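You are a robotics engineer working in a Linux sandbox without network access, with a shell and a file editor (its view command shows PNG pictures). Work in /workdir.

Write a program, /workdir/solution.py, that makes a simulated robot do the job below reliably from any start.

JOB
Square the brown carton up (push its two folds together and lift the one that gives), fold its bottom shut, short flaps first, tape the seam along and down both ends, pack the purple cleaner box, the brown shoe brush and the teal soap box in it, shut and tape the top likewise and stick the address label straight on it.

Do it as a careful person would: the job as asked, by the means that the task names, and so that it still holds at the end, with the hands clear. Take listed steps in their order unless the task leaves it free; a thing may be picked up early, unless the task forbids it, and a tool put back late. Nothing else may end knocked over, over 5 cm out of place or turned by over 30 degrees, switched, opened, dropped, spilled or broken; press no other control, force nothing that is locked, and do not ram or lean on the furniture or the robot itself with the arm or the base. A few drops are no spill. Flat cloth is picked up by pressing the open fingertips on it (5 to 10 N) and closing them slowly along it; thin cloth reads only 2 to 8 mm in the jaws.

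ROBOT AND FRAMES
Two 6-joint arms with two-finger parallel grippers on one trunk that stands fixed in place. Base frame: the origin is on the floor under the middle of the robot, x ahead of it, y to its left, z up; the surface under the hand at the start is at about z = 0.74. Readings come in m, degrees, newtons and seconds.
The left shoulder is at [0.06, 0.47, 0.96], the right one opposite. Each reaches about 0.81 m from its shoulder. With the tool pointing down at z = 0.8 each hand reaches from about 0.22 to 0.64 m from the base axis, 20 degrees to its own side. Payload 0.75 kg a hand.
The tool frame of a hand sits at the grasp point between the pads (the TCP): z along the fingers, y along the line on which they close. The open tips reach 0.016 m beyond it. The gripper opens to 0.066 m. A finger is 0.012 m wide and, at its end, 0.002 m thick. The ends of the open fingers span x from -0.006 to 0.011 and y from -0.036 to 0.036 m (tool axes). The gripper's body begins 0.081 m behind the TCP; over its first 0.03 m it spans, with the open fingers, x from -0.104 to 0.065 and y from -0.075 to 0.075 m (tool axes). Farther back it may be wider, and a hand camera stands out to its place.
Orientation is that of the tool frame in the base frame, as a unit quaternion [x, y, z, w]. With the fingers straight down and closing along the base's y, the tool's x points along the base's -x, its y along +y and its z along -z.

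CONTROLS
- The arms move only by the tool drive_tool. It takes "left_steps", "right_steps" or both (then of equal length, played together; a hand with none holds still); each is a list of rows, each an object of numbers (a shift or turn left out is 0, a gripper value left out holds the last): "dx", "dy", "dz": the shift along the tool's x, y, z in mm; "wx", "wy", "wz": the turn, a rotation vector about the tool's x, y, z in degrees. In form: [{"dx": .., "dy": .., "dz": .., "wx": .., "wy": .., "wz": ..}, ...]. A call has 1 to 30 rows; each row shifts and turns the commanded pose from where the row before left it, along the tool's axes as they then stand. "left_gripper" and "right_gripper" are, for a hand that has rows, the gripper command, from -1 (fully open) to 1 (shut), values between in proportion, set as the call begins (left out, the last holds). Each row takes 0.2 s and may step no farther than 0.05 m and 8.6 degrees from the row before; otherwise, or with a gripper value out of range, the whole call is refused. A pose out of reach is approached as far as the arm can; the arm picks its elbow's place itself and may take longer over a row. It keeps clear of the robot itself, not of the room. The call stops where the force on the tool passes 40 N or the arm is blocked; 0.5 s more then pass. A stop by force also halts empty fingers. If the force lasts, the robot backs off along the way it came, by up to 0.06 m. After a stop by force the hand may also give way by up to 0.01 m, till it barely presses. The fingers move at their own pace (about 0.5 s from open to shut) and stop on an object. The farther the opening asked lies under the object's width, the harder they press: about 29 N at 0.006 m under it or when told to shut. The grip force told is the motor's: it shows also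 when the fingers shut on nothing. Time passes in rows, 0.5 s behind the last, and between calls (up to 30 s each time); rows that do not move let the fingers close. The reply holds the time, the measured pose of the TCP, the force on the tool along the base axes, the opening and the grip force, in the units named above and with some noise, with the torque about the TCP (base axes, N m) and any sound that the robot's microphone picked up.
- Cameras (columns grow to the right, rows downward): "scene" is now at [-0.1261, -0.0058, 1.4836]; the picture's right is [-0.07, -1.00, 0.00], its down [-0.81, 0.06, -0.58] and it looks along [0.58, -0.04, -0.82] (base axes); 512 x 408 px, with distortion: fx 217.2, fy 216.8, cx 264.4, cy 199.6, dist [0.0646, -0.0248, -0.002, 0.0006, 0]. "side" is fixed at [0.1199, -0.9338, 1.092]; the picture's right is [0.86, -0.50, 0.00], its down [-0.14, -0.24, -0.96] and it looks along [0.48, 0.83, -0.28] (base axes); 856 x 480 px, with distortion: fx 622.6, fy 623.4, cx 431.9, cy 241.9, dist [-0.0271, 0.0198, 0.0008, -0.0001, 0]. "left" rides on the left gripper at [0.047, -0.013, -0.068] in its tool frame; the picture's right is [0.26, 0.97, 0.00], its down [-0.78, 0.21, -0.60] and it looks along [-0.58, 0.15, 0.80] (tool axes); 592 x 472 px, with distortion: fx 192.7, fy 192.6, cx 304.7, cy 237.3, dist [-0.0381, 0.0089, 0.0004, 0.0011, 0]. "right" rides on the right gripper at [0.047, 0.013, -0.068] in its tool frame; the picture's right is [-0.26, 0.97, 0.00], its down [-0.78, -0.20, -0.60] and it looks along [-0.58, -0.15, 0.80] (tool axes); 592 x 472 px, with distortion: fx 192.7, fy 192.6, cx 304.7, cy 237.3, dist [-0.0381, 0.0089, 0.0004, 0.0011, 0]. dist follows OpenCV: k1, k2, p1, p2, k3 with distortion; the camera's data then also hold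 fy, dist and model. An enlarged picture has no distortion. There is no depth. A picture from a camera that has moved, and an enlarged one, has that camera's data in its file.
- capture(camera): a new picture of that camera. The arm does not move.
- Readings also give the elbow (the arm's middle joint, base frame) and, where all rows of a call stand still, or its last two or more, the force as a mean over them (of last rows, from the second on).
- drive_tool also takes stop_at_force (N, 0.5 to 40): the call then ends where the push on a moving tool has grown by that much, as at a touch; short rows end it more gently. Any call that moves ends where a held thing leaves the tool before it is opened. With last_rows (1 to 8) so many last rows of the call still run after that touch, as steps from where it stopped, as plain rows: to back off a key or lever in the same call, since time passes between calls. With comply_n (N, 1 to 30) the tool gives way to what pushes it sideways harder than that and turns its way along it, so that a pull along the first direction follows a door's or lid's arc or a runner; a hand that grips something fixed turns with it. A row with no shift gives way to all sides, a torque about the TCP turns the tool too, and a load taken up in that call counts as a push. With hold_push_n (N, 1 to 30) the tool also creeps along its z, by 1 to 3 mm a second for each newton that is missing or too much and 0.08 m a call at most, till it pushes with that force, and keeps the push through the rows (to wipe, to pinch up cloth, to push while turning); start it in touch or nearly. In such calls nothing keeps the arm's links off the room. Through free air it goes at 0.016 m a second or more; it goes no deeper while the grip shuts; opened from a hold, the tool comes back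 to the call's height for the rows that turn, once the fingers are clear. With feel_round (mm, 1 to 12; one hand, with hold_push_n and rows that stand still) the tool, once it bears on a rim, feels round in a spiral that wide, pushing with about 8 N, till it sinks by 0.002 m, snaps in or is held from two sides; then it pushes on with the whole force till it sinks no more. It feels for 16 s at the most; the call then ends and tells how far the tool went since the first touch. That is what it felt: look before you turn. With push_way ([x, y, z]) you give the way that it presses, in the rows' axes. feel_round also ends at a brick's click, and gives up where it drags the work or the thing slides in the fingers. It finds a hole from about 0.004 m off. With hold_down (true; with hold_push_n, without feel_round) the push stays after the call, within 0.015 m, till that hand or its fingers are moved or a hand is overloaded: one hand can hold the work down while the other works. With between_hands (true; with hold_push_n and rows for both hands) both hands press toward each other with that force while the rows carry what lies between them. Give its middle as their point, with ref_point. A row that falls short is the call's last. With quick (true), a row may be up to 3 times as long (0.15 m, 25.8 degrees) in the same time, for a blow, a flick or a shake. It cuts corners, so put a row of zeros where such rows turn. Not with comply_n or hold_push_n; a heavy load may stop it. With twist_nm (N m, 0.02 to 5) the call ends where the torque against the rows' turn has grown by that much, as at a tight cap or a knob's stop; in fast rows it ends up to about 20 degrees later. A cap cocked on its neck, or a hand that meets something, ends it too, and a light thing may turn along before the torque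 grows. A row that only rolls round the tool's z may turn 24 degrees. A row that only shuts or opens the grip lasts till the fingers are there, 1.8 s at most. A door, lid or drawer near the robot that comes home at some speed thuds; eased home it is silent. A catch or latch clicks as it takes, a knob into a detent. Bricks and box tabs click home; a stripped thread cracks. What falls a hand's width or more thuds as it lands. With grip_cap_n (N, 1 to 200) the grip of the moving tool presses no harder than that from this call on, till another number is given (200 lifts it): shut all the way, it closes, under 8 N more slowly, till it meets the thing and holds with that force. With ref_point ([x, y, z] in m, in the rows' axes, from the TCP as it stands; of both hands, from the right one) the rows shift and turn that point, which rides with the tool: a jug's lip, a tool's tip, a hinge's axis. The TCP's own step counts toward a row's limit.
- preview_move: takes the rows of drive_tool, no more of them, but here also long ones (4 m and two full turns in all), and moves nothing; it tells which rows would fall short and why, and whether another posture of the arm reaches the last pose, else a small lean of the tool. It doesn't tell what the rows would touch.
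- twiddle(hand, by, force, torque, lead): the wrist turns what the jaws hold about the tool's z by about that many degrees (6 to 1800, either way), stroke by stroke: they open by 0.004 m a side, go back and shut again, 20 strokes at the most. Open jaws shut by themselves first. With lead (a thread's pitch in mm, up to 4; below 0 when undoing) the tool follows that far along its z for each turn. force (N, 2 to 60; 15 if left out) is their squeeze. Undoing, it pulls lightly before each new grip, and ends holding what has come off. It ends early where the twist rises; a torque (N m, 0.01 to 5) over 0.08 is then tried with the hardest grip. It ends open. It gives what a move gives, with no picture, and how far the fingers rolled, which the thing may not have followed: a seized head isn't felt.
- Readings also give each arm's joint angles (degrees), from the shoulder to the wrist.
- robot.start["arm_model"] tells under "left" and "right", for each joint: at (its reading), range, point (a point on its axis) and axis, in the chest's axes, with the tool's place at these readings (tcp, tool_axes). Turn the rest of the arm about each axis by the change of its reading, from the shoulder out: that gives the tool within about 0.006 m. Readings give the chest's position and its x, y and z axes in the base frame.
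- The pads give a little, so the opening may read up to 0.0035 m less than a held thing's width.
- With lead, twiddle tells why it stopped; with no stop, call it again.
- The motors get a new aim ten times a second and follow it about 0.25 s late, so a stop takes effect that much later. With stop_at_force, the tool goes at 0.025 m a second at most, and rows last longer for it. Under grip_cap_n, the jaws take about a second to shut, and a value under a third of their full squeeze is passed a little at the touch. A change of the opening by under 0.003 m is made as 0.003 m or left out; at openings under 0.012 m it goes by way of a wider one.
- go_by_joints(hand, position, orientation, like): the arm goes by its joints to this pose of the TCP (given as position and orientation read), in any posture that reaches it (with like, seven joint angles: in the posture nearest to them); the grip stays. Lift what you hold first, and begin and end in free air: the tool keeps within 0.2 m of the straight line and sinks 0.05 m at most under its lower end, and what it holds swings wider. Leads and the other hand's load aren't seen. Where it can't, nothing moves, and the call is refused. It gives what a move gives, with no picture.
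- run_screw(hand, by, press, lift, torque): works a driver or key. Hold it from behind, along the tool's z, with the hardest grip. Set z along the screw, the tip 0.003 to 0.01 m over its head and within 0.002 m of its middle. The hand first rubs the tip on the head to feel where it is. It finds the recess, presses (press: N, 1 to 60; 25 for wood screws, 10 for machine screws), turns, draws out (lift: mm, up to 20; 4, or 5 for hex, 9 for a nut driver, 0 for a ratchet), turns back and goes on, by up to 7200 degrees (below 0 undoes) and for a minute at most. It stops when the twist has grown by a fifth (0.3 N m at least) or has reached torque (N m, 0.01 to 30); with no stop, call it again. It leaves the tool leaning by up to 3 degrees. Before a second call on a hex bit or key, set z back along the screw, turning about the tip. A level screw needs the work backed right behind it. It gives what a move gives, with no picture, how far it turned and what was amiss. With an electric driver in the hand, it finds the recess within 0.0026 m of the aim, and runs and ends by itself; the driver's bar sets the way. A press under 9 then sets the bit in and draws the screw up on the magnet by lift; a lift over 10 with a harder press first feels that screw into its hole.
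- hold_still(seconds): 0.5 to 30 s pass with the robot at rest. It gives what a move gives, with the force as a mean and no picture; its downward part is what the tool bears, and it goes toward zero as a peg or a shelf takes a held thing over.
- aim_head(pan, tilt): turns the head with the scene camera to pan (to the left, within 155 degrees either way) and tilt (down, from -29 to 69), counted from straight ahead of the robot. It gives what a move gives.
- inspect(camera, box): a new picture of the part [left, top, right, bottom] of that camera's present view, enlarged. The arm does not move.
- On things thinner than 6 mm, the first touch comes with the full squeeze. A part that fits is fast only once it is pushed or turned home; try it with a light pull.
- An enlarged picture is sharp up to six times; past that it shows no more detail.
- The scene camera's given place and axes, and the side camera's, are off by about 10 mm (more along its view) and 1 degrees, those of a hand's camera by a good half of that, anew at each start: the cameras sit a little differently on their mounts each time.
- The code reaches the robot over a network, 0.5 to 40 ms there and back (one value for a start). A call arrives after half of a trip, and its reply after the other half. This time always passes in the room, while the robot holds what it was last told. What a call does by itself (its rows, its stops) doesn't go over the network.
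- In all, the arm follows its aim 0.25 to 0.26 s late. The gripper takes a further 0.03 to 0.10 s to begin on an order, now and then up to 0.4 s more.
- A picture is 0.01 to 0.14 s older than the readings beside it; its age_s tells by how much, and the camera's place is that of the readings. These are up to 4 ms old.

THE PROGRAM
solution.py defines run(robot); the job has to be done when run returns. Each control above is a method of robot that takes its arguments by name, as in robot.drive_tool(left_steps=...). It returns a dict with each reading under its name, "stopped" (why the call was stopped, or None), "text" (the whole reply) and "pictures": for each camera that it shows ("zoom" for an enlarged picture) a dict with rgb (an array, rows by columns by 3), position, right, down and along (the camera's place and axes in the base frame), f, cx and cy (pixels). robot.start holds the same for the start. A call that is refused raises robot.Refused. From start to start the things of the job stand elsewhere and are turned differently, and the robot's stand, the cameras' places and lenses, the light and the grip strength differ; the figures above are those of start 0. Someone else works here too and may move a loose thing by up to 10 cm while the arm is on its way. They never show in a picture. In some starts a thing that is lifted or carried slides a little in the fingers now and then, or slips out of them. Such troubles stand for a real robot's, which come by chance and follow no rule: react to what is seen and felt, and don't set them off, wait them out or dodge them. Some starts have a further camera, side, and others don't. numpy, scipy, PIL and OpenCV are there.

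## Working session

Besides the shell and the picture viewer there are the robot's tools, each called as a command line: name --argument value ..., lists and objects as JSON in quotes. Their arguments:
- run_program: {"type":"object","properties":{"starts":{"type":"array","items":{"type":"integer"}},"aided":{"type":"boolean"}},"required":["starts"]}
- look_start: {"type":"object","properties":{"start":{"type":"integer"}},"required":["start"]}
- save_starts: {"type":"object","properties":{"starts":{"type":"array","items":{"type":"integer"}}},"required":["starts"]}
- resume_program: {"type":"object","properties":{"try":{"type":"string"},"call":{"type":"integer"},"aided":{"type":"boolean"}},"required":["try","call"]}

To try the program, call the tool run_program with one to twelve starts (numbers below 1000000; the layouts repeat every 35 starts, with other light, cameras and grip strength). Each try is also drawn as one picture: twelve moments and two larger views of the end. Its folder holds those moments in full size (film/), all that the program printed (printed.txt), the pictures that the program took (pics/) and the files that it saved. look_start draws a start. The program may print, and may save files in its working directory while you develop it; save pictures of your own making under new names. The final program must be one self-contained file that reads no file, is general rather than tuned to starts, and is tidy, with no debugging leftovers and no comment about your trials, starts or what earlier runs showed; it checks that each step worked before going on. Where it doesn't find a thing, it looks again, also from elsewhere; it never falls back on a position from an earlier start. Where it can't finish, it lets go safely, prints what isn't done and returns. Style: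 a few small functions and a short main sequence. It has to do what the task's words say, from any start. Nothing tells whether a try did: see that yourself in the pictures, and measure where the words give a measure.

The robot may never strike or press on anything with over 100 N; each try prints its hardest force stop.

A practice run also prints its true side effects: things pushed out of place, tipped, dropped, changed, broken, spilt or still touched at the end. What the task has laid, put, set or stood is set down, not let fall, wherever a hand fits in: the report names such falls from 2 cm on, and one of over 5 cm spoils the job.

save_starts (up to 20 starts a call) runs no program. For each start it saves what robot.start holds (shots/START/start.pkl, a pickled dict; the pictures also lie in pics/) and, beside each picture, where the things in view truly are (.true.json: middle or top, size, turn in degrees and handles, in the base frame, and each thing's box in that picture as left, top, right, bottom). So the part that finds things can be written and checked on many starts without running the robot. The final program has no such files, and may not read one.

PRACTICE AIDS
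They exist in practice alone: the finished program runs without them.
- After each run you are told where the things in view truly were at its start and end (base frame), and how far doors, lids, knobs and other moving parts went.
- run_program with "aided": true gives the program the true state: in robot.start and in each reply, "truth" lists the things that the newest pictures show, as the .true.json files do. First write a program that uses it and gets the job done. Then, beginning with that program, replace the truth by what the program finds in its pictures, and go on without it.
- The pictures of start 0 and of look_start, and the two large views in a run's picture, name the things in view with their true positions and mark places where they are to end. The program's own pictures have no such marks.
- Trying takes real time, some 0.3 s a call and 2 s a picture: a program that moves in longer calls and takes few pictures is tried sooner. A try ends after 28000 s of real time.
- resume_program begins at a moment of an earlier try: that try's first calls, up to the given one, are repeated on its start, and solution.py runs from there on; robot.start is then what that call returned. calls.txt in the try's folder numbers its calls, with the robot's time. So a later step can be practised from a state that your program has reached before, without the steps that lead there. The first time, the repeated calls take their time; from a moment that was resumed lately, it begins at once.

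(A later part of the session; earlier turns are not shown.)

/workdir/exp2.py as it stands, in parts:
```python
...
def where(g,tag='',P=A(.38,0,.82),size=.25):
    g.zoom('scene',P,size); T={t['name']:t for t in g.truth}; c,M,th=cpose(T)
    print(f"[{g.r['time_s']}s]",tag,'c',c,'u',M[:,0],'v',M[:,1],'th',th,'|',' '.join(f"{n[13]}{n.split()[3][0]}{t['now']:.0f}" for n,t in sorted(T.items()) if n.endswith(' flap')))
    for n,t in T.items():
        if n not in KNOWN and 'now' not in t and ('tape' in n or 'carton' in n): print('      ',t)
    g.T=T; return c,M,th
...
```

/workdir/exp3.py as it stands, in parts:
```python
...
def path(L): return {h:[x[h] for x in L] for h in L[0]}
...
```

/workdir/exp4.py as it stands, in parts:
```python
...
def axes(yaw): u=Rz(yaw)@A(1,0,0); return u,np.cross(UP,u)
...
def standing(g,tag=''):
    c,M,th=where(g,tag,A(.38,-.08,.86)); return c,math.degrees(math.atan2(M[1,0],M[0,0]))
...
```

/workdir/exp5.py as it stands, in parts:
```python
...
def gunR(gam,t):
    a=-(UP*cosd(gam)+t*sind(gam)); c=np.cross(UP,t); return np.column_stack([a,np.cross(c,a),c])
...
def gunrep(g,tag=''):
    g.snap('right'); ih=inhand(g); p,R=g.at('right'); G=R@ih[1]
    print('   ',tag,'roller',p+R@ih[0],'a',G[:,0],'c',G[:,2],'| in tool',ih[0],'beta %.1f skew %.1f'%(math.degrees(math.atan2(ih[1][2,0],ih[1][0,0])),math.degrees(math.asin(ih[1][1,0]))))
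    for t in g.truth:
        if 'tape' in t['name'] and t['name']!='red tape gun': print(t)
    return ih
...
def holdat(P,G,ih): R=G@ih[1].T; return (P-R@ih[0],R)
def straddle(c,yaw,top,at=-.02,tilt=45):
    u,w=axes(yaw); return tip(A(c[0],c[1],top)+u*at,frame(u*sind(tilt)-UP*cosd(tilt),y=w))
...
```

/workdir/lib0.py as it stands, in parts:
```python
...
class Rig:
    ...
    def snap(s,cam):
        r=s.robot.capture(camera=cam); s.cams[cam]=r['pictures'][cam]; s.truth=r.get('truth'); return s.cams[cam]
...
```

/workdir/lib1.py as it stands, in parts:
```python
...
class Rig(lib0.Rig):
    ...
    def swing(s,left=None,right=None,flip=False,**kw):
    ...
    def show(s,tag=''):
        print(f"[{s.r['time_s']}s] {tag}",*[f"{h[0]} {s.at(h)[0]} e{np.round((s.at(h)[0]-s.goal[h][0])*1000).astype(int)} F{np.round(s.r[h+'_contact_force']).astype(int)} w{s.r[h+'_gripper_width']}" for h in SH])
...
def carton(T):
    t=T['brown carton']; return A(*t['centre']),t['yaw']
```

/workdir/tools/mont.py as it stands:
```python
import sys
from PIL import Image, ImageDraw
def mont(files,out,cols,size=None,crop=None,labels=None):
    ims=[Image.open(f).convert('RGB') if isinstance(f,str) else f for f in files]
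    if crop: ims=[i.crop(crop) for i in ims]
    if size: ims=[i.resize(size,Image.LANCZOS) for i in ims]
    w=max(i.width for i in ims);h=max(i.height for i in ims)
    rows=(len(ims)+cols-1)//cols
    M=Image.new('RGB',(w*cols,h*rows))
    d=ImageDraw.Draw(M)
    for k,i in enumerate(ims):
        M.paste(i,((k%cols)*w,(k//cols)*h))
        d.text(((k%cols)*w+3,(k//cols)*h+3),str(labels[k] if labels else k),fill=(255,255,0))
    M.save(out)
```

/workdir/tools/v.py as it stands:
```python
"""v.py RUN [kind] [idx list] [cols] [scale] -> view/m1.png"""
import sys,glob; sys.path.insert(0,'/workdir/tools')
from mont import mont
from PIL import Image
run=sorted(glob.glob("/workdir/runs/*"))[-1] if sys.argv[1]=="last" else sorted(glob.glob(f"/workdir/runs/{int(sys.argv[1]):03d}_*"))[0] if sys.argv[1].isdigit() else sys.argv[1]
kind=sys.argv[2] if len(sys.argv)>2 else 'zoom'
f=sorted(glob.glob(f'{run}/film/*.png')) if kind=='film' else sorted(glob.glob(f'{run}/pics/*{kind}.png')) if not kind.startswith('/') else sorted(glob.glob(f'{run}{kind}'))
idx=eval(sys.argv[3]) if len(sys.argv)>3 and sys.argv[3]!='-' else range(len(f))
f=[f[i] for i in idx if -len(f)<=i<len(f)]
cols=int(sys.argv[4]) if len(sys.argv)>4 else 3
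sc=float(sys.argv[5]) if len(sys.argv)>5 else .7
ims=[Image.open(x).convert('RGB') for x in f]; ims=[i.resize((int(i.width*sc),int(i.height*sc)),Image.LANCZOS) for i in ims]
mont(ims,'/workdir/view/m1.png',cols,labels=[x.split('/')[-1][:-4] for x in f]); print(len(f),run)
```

resume_program --try "038_start5" --call 129 --aided true

```text
start 5: the program ran to its end; ended at 201 s after 18 calls; force stops 0; side effects: pk gun is still touched; picture: runs/039_start5/film.png
truly, at the start (base frame, m): brown carton middle [0.474, -0.001, 0.742], turned -88.0 degrees; purple cleaner box middle [0.288, 0.168, 0.761], turned -93.0 degrees; brown carton inside top [0.434, -0.002, 0.818], turned -88.0 degrees; brown shoe brush middle [0.436, 0.203, 0.756], turned -80.0 degrees; teal soap box middle [0.297, 0.042, 0.754], turned -168.0 degrees; address label middle [0.595, 0.175, 0.815], turned -94.0 degrees; brown carton front bottom flap middle [0.39, -0.003, 0.742], turned to 0.0 degrees (shut 90.0, open 0.0); brown carton back bottom flap middle [0.394, -0.153, 0.751], turned to 0.0 degrees (shut 90.0, open 0.0); brown carton left bottom flap middle [0.393, 0.032, 0.748], turned to 0.0 degrees (shut 90.0, open 0.0); brown carton left wall middle [0.473, 0.034, 0.748], turned to 2.0 degrees (shut 90.0, open 0.0); brown carton back wall middle [0.478, -0.151, 0.751], turned to 178.0 degrees (shut 90.0, open 0.0); label feeder middle [0.633, 0.172, 0.777], turned -94.0 degrees; brown carton left top flap middle [0.553, 0.036, 0.748], turned to 0.0 degrees (shut 90.0, open 0.0); brown carton front top flap middle [0.557, 0.001, 0.742], turned to 0.0 degrees (shut 90.0, open 0.0); brown carton back top flap middle [0.561, -0.149, 0.751], turned to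 0.0 degrees (shut 90.0, open 0.0); folded teal t-shirt middle [0.428, 0.513, 0.771], turned -89.0 degrees
truly, at the end (base frame, m): brown carton middle [0.347, -0.158, 0.861], turned -24.0 degrees; purple cleaner box middle [0.309, 0.352, 0.761], turned 179.0 degrees; brown carton inside top [0.378, -0.088, 0.901], turned -24.0 degrees; brown shoe brush middle [0.449, 0.349, 0.756], turned 1.0 degrees; teal soap box middle [0.568, 0.348, 0.754], turned -179.0 degrees; address label middle [0.595, 0.175, 0.815], turned -94.0 degrees; red tape gun middle [0.482, -0.305, 1.061], turned -132.0 degrees; brown carton back bottom flap middle [0.392, -0.044, 0.93], turned to 52.9 degrees (shut 90.0, open 0.0); brown carton front bottom flap middle [0.359, -0.131, 0.93], turned to 53.0 degrees (shut 90.0, open 0.0); brown carton right bottom flap middle [0.443, -0.118, 0.899], turned to 96.2 degrees (shut 90.0, open 0.0); brown carton left bottom flap middle [0.308, -0.056, 0.9], turned to 95.4 degrees (shut 90.0, open 0.0); brown carton back wall middle [0.405, -0.016, 0.861], turned to 88.4 degrees (shut 90.0, open 0.0); brown carton right wall middle [0.478, -0.132, 0.861], turned to 91.6 degrees (shut 90.0, open 0.0); brown carton left wall middle [0.273, -0.042, 0.861], turned to 91.6 degrees (shut 90.0, open 0.0); brown carton back top flap middle [0.405, -0.016, 0.778], turned to 0.0 degrees (shut 90.0, open 0.0); brown carton right top flap middle [0.478, -0.132, 0.782], turned to 0.3 degrees (shut 90.0, open 0.0)
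truly, parts that move: brown carton front bottom flap turns from 90 (shut) to 0 (open) degrees: 0 at the start, -0.5 to 90.5 on the way, 53 at the end; brown carton back bottom flap turns from 90 (shut) to 0 (open) degrees: 0 at the start, -1.1 to 90.5 on the way, 52.9 at the end; brown carton left bottom flap turns from 90 (shut) to 0 (open) degrees: 0 at the start, -1 to 158.2 on the way, 95.4 at the end; brown carton left wall turns from 90 (shut) to 0 (open) degrees: 2 at the start, 2 to 92.4 on the way, 91.6 at the end; brown carton back wall turns from 90 (shut) to 0 (open) degrees: 178 at the start, 87.6 to 178 on the way, 88.4 at the end; brown carton left top flap turns from 90 (shut) to 0 (open) degrees: 0 at the start, 0 to 0 on the way, 0 at the end; brown carton front top flap turns from 90 (shut) to 0 (open) degrees: 0 at the start, -0.2 to 1.9 on the way, 1.5 at the end; brown carton back top flap turns from 90 (shut) to 0 (open) degrees: 0 at the start, 0 to 3 on the way, 0 at the end
[179.3s] start c [ 0.376 -0.087  0.861] u [ 0.915 -0.403  0.001] v [ 0.001 -0.    -1.   ] th 91.6 | bb53 bt0 fb53 ft2 lb95 rb96 rt0
[191.8s] grip l [ 0.395 -0.045  1.01 ] e[1 0 7] F[ 3 -4 -3] w0.0 r [ 0.372 -0.384  0.768] e[-1 -3  1] F[11  3 -3] w0.0227
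     roller [ 0.559 -0.436  0.769] a [ 0.996 -0.091 -0.001] c [ 0.    -0.004  1.   ] | in tool [ 0.192  0.031 -0.002] beta -0.2 skew -1.1
    lifted roller [ 0.581 -0.464  0.881] a [ 0.822 -0.186 -0.539] c [ 0.536 -0.068  0.841] | in tool [0.168 0.05  0.1  ] beta 32.3 skew 4.4
     roller [ 0.581 -0.464  0.881] a [ 0.822 -0.186 -0.539] c [ 0.536 -0.068  0.841] | in tool [0.168 0.05  0.1  ] beta 32.3 skew 4.4
    upright roller [ 0.43  -0.29   0.921] a [-0.044 -0.039 -0.998] c [-0.414 -0.909  0.054] | in tool [0.172 0.052 0.098] beta 30.0 skew 4.9
```

```bash
cd /workdir; ls runs/039_start5/pics/*.png; python - <<'E'
import sys,glob; sys.path.insert(0,'tools')
from mont import mont
from PIL import Image
f=sorted(glob.glob('runs/039_start5/pics/*.png'))
z=[x for x in f if 'zoom' in x][1:]; r=[x for x in f if 'right' in x][-1:]; s=[x for x in f if 'side' in x]
mont([Image.open(x).convert('RGB').resize((600,470)) for x in z+r+s],'view/m1.png',2)
E
tail -3 runs/039_start5/calls.txt
```

```text
runs/039_start5/pics/160_zoom.png
runs/039_start5/pics/161_scene.png
runs/039_start5/pics/162_zoom.png
runs/039_start5/pics/171_right.png
runs/039_start5/pics/173_right.png
runs/039_start5/pics/174_zoom.png
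runs/039_start5/pics/175_right.png
runs/039_start5/pics/178_right.png
runs/039_start5/pics/179_zoom.png
runs/039_start5/pics/180_side.png
145 200.9 s capture
146 200.9 s inspect
147 200.9 s capture
```

View /workdir/view/m1.png

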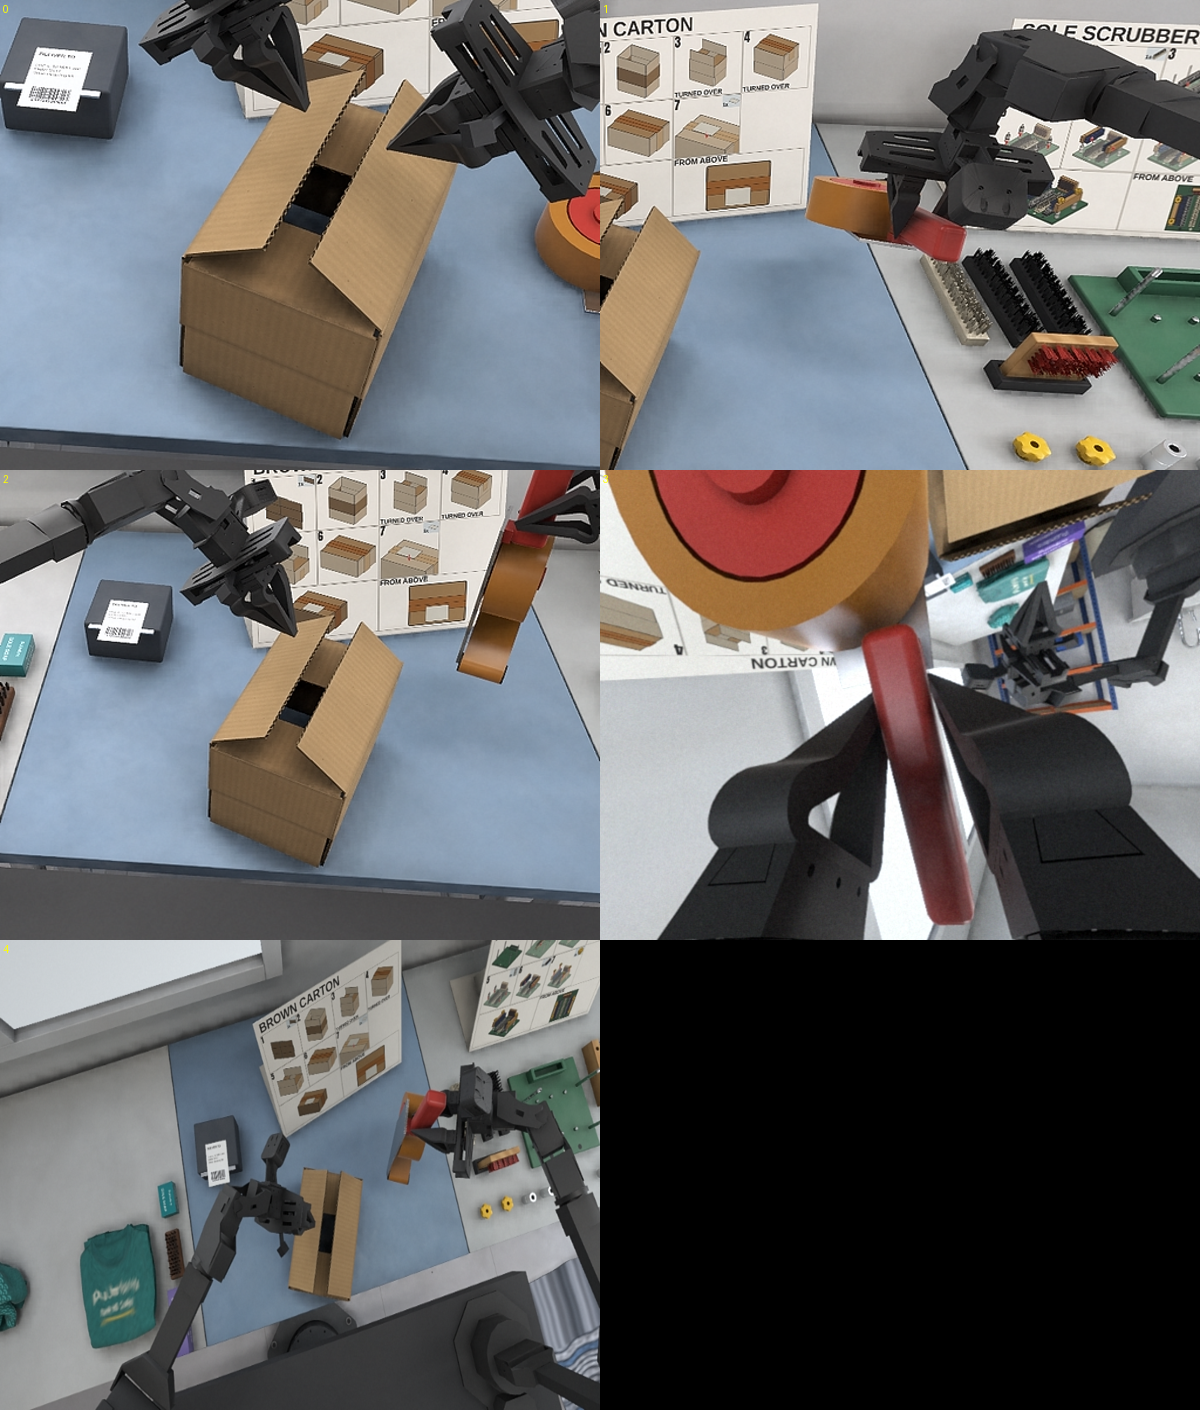

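```bash
cd /workdir
cat > solution.py <<'E'
import sys
sys.path.insert(0,'/workdir')
from exp5 import *
@guard
def run(robot):
    g=Rig(robot); c,yaw=standing(g,'start'); u,w=axes(yaw); c[2]=.911; ih=gunrep(g)
    H=lambda a,z,gam:holdat(c+u*a+UP*z,gunR(gam,-u),ih)
    def see(t): g.show(t); gunrep(g,t); where(g,t,c+u*.03,.2)
    g.go(left=(g.goal['left'][0]+UP*.02,None),lg_=-1); g.swing(left=straddle(c,yaw,.911+.06)); g.go(left=straddle(c,yaw,.911-.012),mm=12); see('held')
    g.go(right=[holdat(c+u*.165-w*.15+UP*.02,gunR(0,-u),ih),H(.165,.02,0),H(.155,-.06,0)],settle=1); see('pre')
    g.go(right=H(.116,-.06,0),mm=6); see('touch'); g.snap('side')
    g.go(right=H(.116,-.005,0),mm=8); see('rim')
    g.go(right=[H(.114,.002,0),H(.105,.004,3),H(.07,.002,10)],mm=8); see('top'); g.snap('side')
E
```

```text
(no output)
```

resume_program --try "039_start5" --call 147 --aided true

```text
start 5: the program ran to its end; ended at 218 s after 23 calls; force stops 0; side effects: pk carton back bottom is still touched; pk carton front bottom is still touched; pk gun is still touched; picture: runs/040_start5/film.png
truly, at the start (base frame, m): brown carton middle [0.474, -0.001, 0.742], turned -88.0 degrees; purple cleaner box middle [0.288, 0.168, 0.761], turned -93.0 degrees; brown carton inside top [0.434, -0.002, 0.818], turned -88.0 degrees; brown shoe brush middle [0.436, 0.203, 0.756], turned -80.0 degrees; teal soap box middle [0.297, 0.042, 0.754], turned -168.0 degrees; address label middle [0.595, 0.175, 0.815], turned -94.0 degrees; brown carton front bottom flap middle [0.39, -0.003, 0.742], turned to 0.0 degrees (shut 90.0, open 0.0); brown carton back bottom flap middle [0.394, -0.153, 0.751], turned to 0.0 degrees (shut 90.0, open 0.0); brown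 carton left bottom flap middle [0.393, 0.032, 0.748], turned to 0.0 degrees (shut 90.0, open 0.0); brown carton left wall middle [0.473, 0.034, 0.748], turned to 2.0 degrees (shut 90.0, open 0.0); brown carton back wall middle [0.478, -0.151, 0.751], turned to 178.0 degrees (shut 90.0, open 0.0); label feeder middle [0.633, 0.172, 0.777], turned -94.0 degrees; brown carton left top flap middle [0.553, 0.036, 0.748], turned to 0.0 degrees (shut 90.0, open 0.0); brown carton front top flap middle [0.557, 0.001, 0.742], turned to 0.0 degrees (shut 90.0, open 0.0); brown carton back top flap middle [0.561, -0.149, 0.751], turned to 0.0 degrees (shut 90.0, open 0.0); folded teal t-shirt middle [0.428, 0.513, 0.771], turned -89.0 degrees
truly, at the end (base frame, m): brown carton middle [0.328, -0.146, 0.861], turned -24.0 degrees; purple cleaner box middle [0.309, 0.352, 0.761], turned 179.0 degrees; brown carton inside top [0.359, -0.076, 0.901], turned -24.0 degrees; brown shoe brush middle [0.449, 0.349, 0.756], turned 1.0 degrees; teal soap box middle [0.568, 0.348, 0.754], turned -179.0 degrees; address label middle [0.595, 0.175, 0.815], turned -94.0 degrees; brown carton front bottom flap middle [0.343, -0.113, 0.918], turned to 73.3 degrees (shut 90.0, open 0.0); brown carton back bottom flap middle [0.371, -0.039, 0.911], turned to 84.0 degrees (shut 90.0, open 0.0); brown carton left bottom flap middle [0.29, -0.045, 0.9], turned to 95.4 degrees (shut 90.0, open 0.0); red tape gun middle [0.472, -0.13, 1.065], turned -19.0 degrees; brown carton right bottom flap middle [0.425, -0.106, 0.899], turned to 96.2 degrees (shut 90.0, open 0.0); brown carton back wall middle [0.387, -0.004, 0.861], turned to 88.8 degrees (shut 90.0, open 0.0); brown carton left wall middle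 [0.255, -0.03, 0.861], turned to 91.2 degrees (shut 90.0, open 0.0); brown carton front top flap middle [0.328, -0.146, 0.778], turned to 0.6 degrees (shut 90.0, open 0.0); brown carton back top flap middle [0.387, -0.004, 0.778], turned to 0.3 degrees (shut 90.0, open 0.0); brown carton left top flap middle [0.255, -0.03, 0.781], turned to 0.0 degrees (shut 90.0, open 0.0)
truly, parts that move: brown carton front bottom flap turns from 90 (shut) to 0 (open) degrees: 0 at the start, 0 to 74.9 on the way, 73.3 at the end; brown carton back bottom flap turns from 90 (shut) to 0 (open) degrees: 0 at the start, 0 to 84 on the way, 84 at the end; brown carton left bottom flap turns from 90 (shut) to 0 (open) degrees: 0 at the start, 0 to 95.4 on the way, 95.4 at the end; brown carton left wall turns from 90 (shut) to 0 (open) degrees: 2 at the start, 2 to 91.6 on the way, 91.2 at the end; brown carton back wall turns from 90 (shut) to 0 (open) degrees: 178 at the start, 88.4 to 178 on the way, 88.8 at the end; brown carton left top flap turns from 90 (shut) to 0 (open) degrees: 0 at the start, 0 to 0 on the way, 0 at the end; brown carton front top flap turns from 90 (shut) to 0 (open) degrees: 0 at the start, 0 to 2.2 on the way, 0.6 at the end; brown carton back top flap turns from 90 (shut) to 0 (open) degrees: 0 at the start, 0 to 0.3 on the way, 0.3 at the end
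state from /workdir/runs/039_start5/rig.pkl
[200.9s] start c [ 0.376 -0.087  0.861] u [ 0.915 -0.403  0.001] v [ 0.002  0.001 -1.   ] th 91.6 | bb53 bt0 fb53 lb95 rb96 rt0
     roller [ 0.43  -0.289  0.921] a [-0.044 -0.038 -0.998] c [-0.415 -0.908  0.053] | in tool [0.173 0.052 0.098] beta 29.9 skew 4.9
[207.3s] held l [ 0.348 -0.077  0.938] e[ 1 -3 27] F[ 2 -5 10] w0.0661 r [ 0.47  -0.295  1.122] e[ 2 -9 -7] F[11  1 -3] w0.0217
    held roller [ 0.432 -0.292  0.921] a [-0.032 -0.05  -0.998] c [-0.418 -0.906  0.058] | in tool [0.174 0.049 0.097] beta 29.5 skew 4.0
[207.3s] held c [ 0.375 -0.088  0.861] u [ 0.915 -0.403 -0.001] v [-0.001 -0.001 -1.   ] th 91.6 | bb81 fb72 ft2 lb95 lt0 rb96
[210.5s] pre l [ 0.348 -0.077  0.936] e[ 1 -2 26] F[ 1 -3 10] w0.0661 r [ 0.551 -0.162  1.053] e[1 1 0] F[  2   0 -11] w0.0217
    pre roller [ 0.518 -0.148  0.852] a [-0.002  0.003 -1.   ] c [-0.41  -0.912 -0.002] | in tool [0.173 0.051 0.098] beta 29.8 skew 4.5
[210.5s] pre c [ 0.375 -0.088  0.861] u [ 0.915 -0.403 -0.001] v [-0.002 -0.001 -1.   ] th 91.6 | bb82 fb73 ft2 lb95 lt0 rb96
[212.7s] touch l [ 0.348 -0.076  0.936] e[ 1 -2 25] F[-1 -1 10] w0.0661 r [ 0.518 -0.148  1.052] e[ 4 -1 -1] F[19  5 -4] w0.0217
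    touch roller [ 0.491 -0.137  0.85 ] a [ 0.032 -0.011 -0.999] c [-0.399 -0.917 -0.003] | in tool [0.172 0.051 0.098] beta 30.2 skew 4.3
[212.7s] touch c [ 0.375 -0.088  0.861] u [ 0.915 -0.403 -0.001] v [-0.002 -0.001 -1.   ] th 91.6 | bb82 fb74 ft2 lb95 lt0 rb96
[214.9s] rim l [ 0.348 -0.076  0.935] e[ 1 -2 25] F[ 0 -1 10] w0.0661 r [ 0.517 -0.147  1.107] e[ 3 -1 -1] F[  4   0 -12] w0.0217
    rim roller [ 0.488 -0.14   0.903] a [ 0.019 -0.021 -1.   ] c [-0.4   -0.916  0.011] | in tool [0.174 0.051 0.097] beta 29.7 skew 4.6
[214.9s] rim c [ 0.375 -0.088  0.861] u [ 0.915 -0.403 -0.001] v [-0.001 -0.001 -1.   ] th 91.6 | bb83 fb75 ft2 lb95 lt0 rb96
[218.1s] top l [ 0.347 -0.077  0.935] e[ 0 -3 25] F[-1  4  9] w0.0661 r [ 0.445 -0.117  1.121] e[ 5 -3  3] F[17  7  0] w0.022
    top roller [ 0.463 -0.122  0.915] a [ 0.248 -0.086 -0.965] c [-0.4   -0.916 -0.022] | in tool [0.175 0.041 0.102] beta 31.0 skew 1.5
[218.1s] top c [ 0.357 -0.075  0.861] u [ 0.915 -0.402  0.   ] v [-0. -0. -1.] th 91.2 | bb84 bt0 fb73 ft1 lb95 rb96
```

```bash
cd /workdir; python tools/v.py last zoom "[2,3,4,5]" 2 1.15
```

```text
4 /workdir/runs/040_start5
```

View /workdir/view/m1.png

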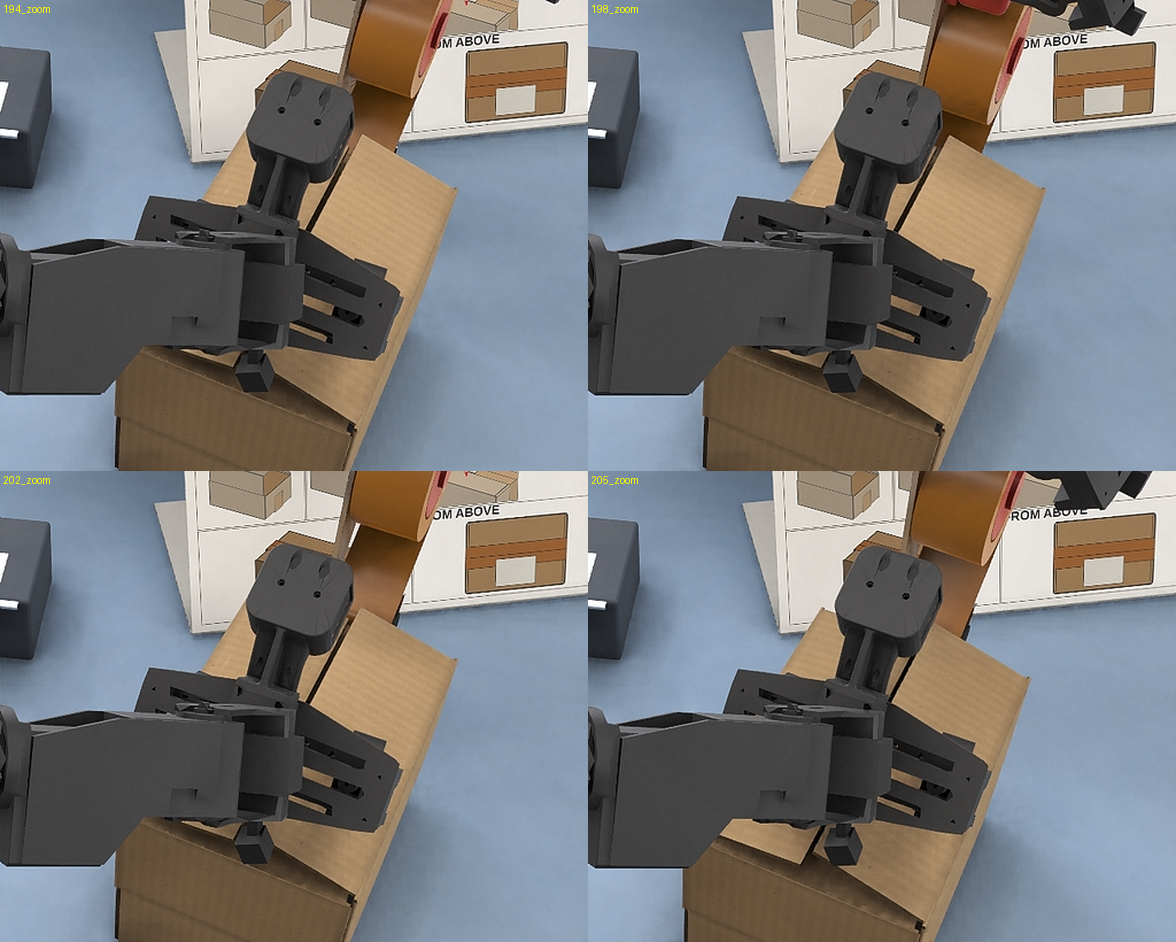

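```bash
cd /workdir; ls
```

```text
__pycache__
exp1.py
exp2.py
exp3.py
exp4.py
exp5.py
exp_gun.py
lib0.py
lib1.py
pics
runs
shots
solution.py
start0
tools
view
```

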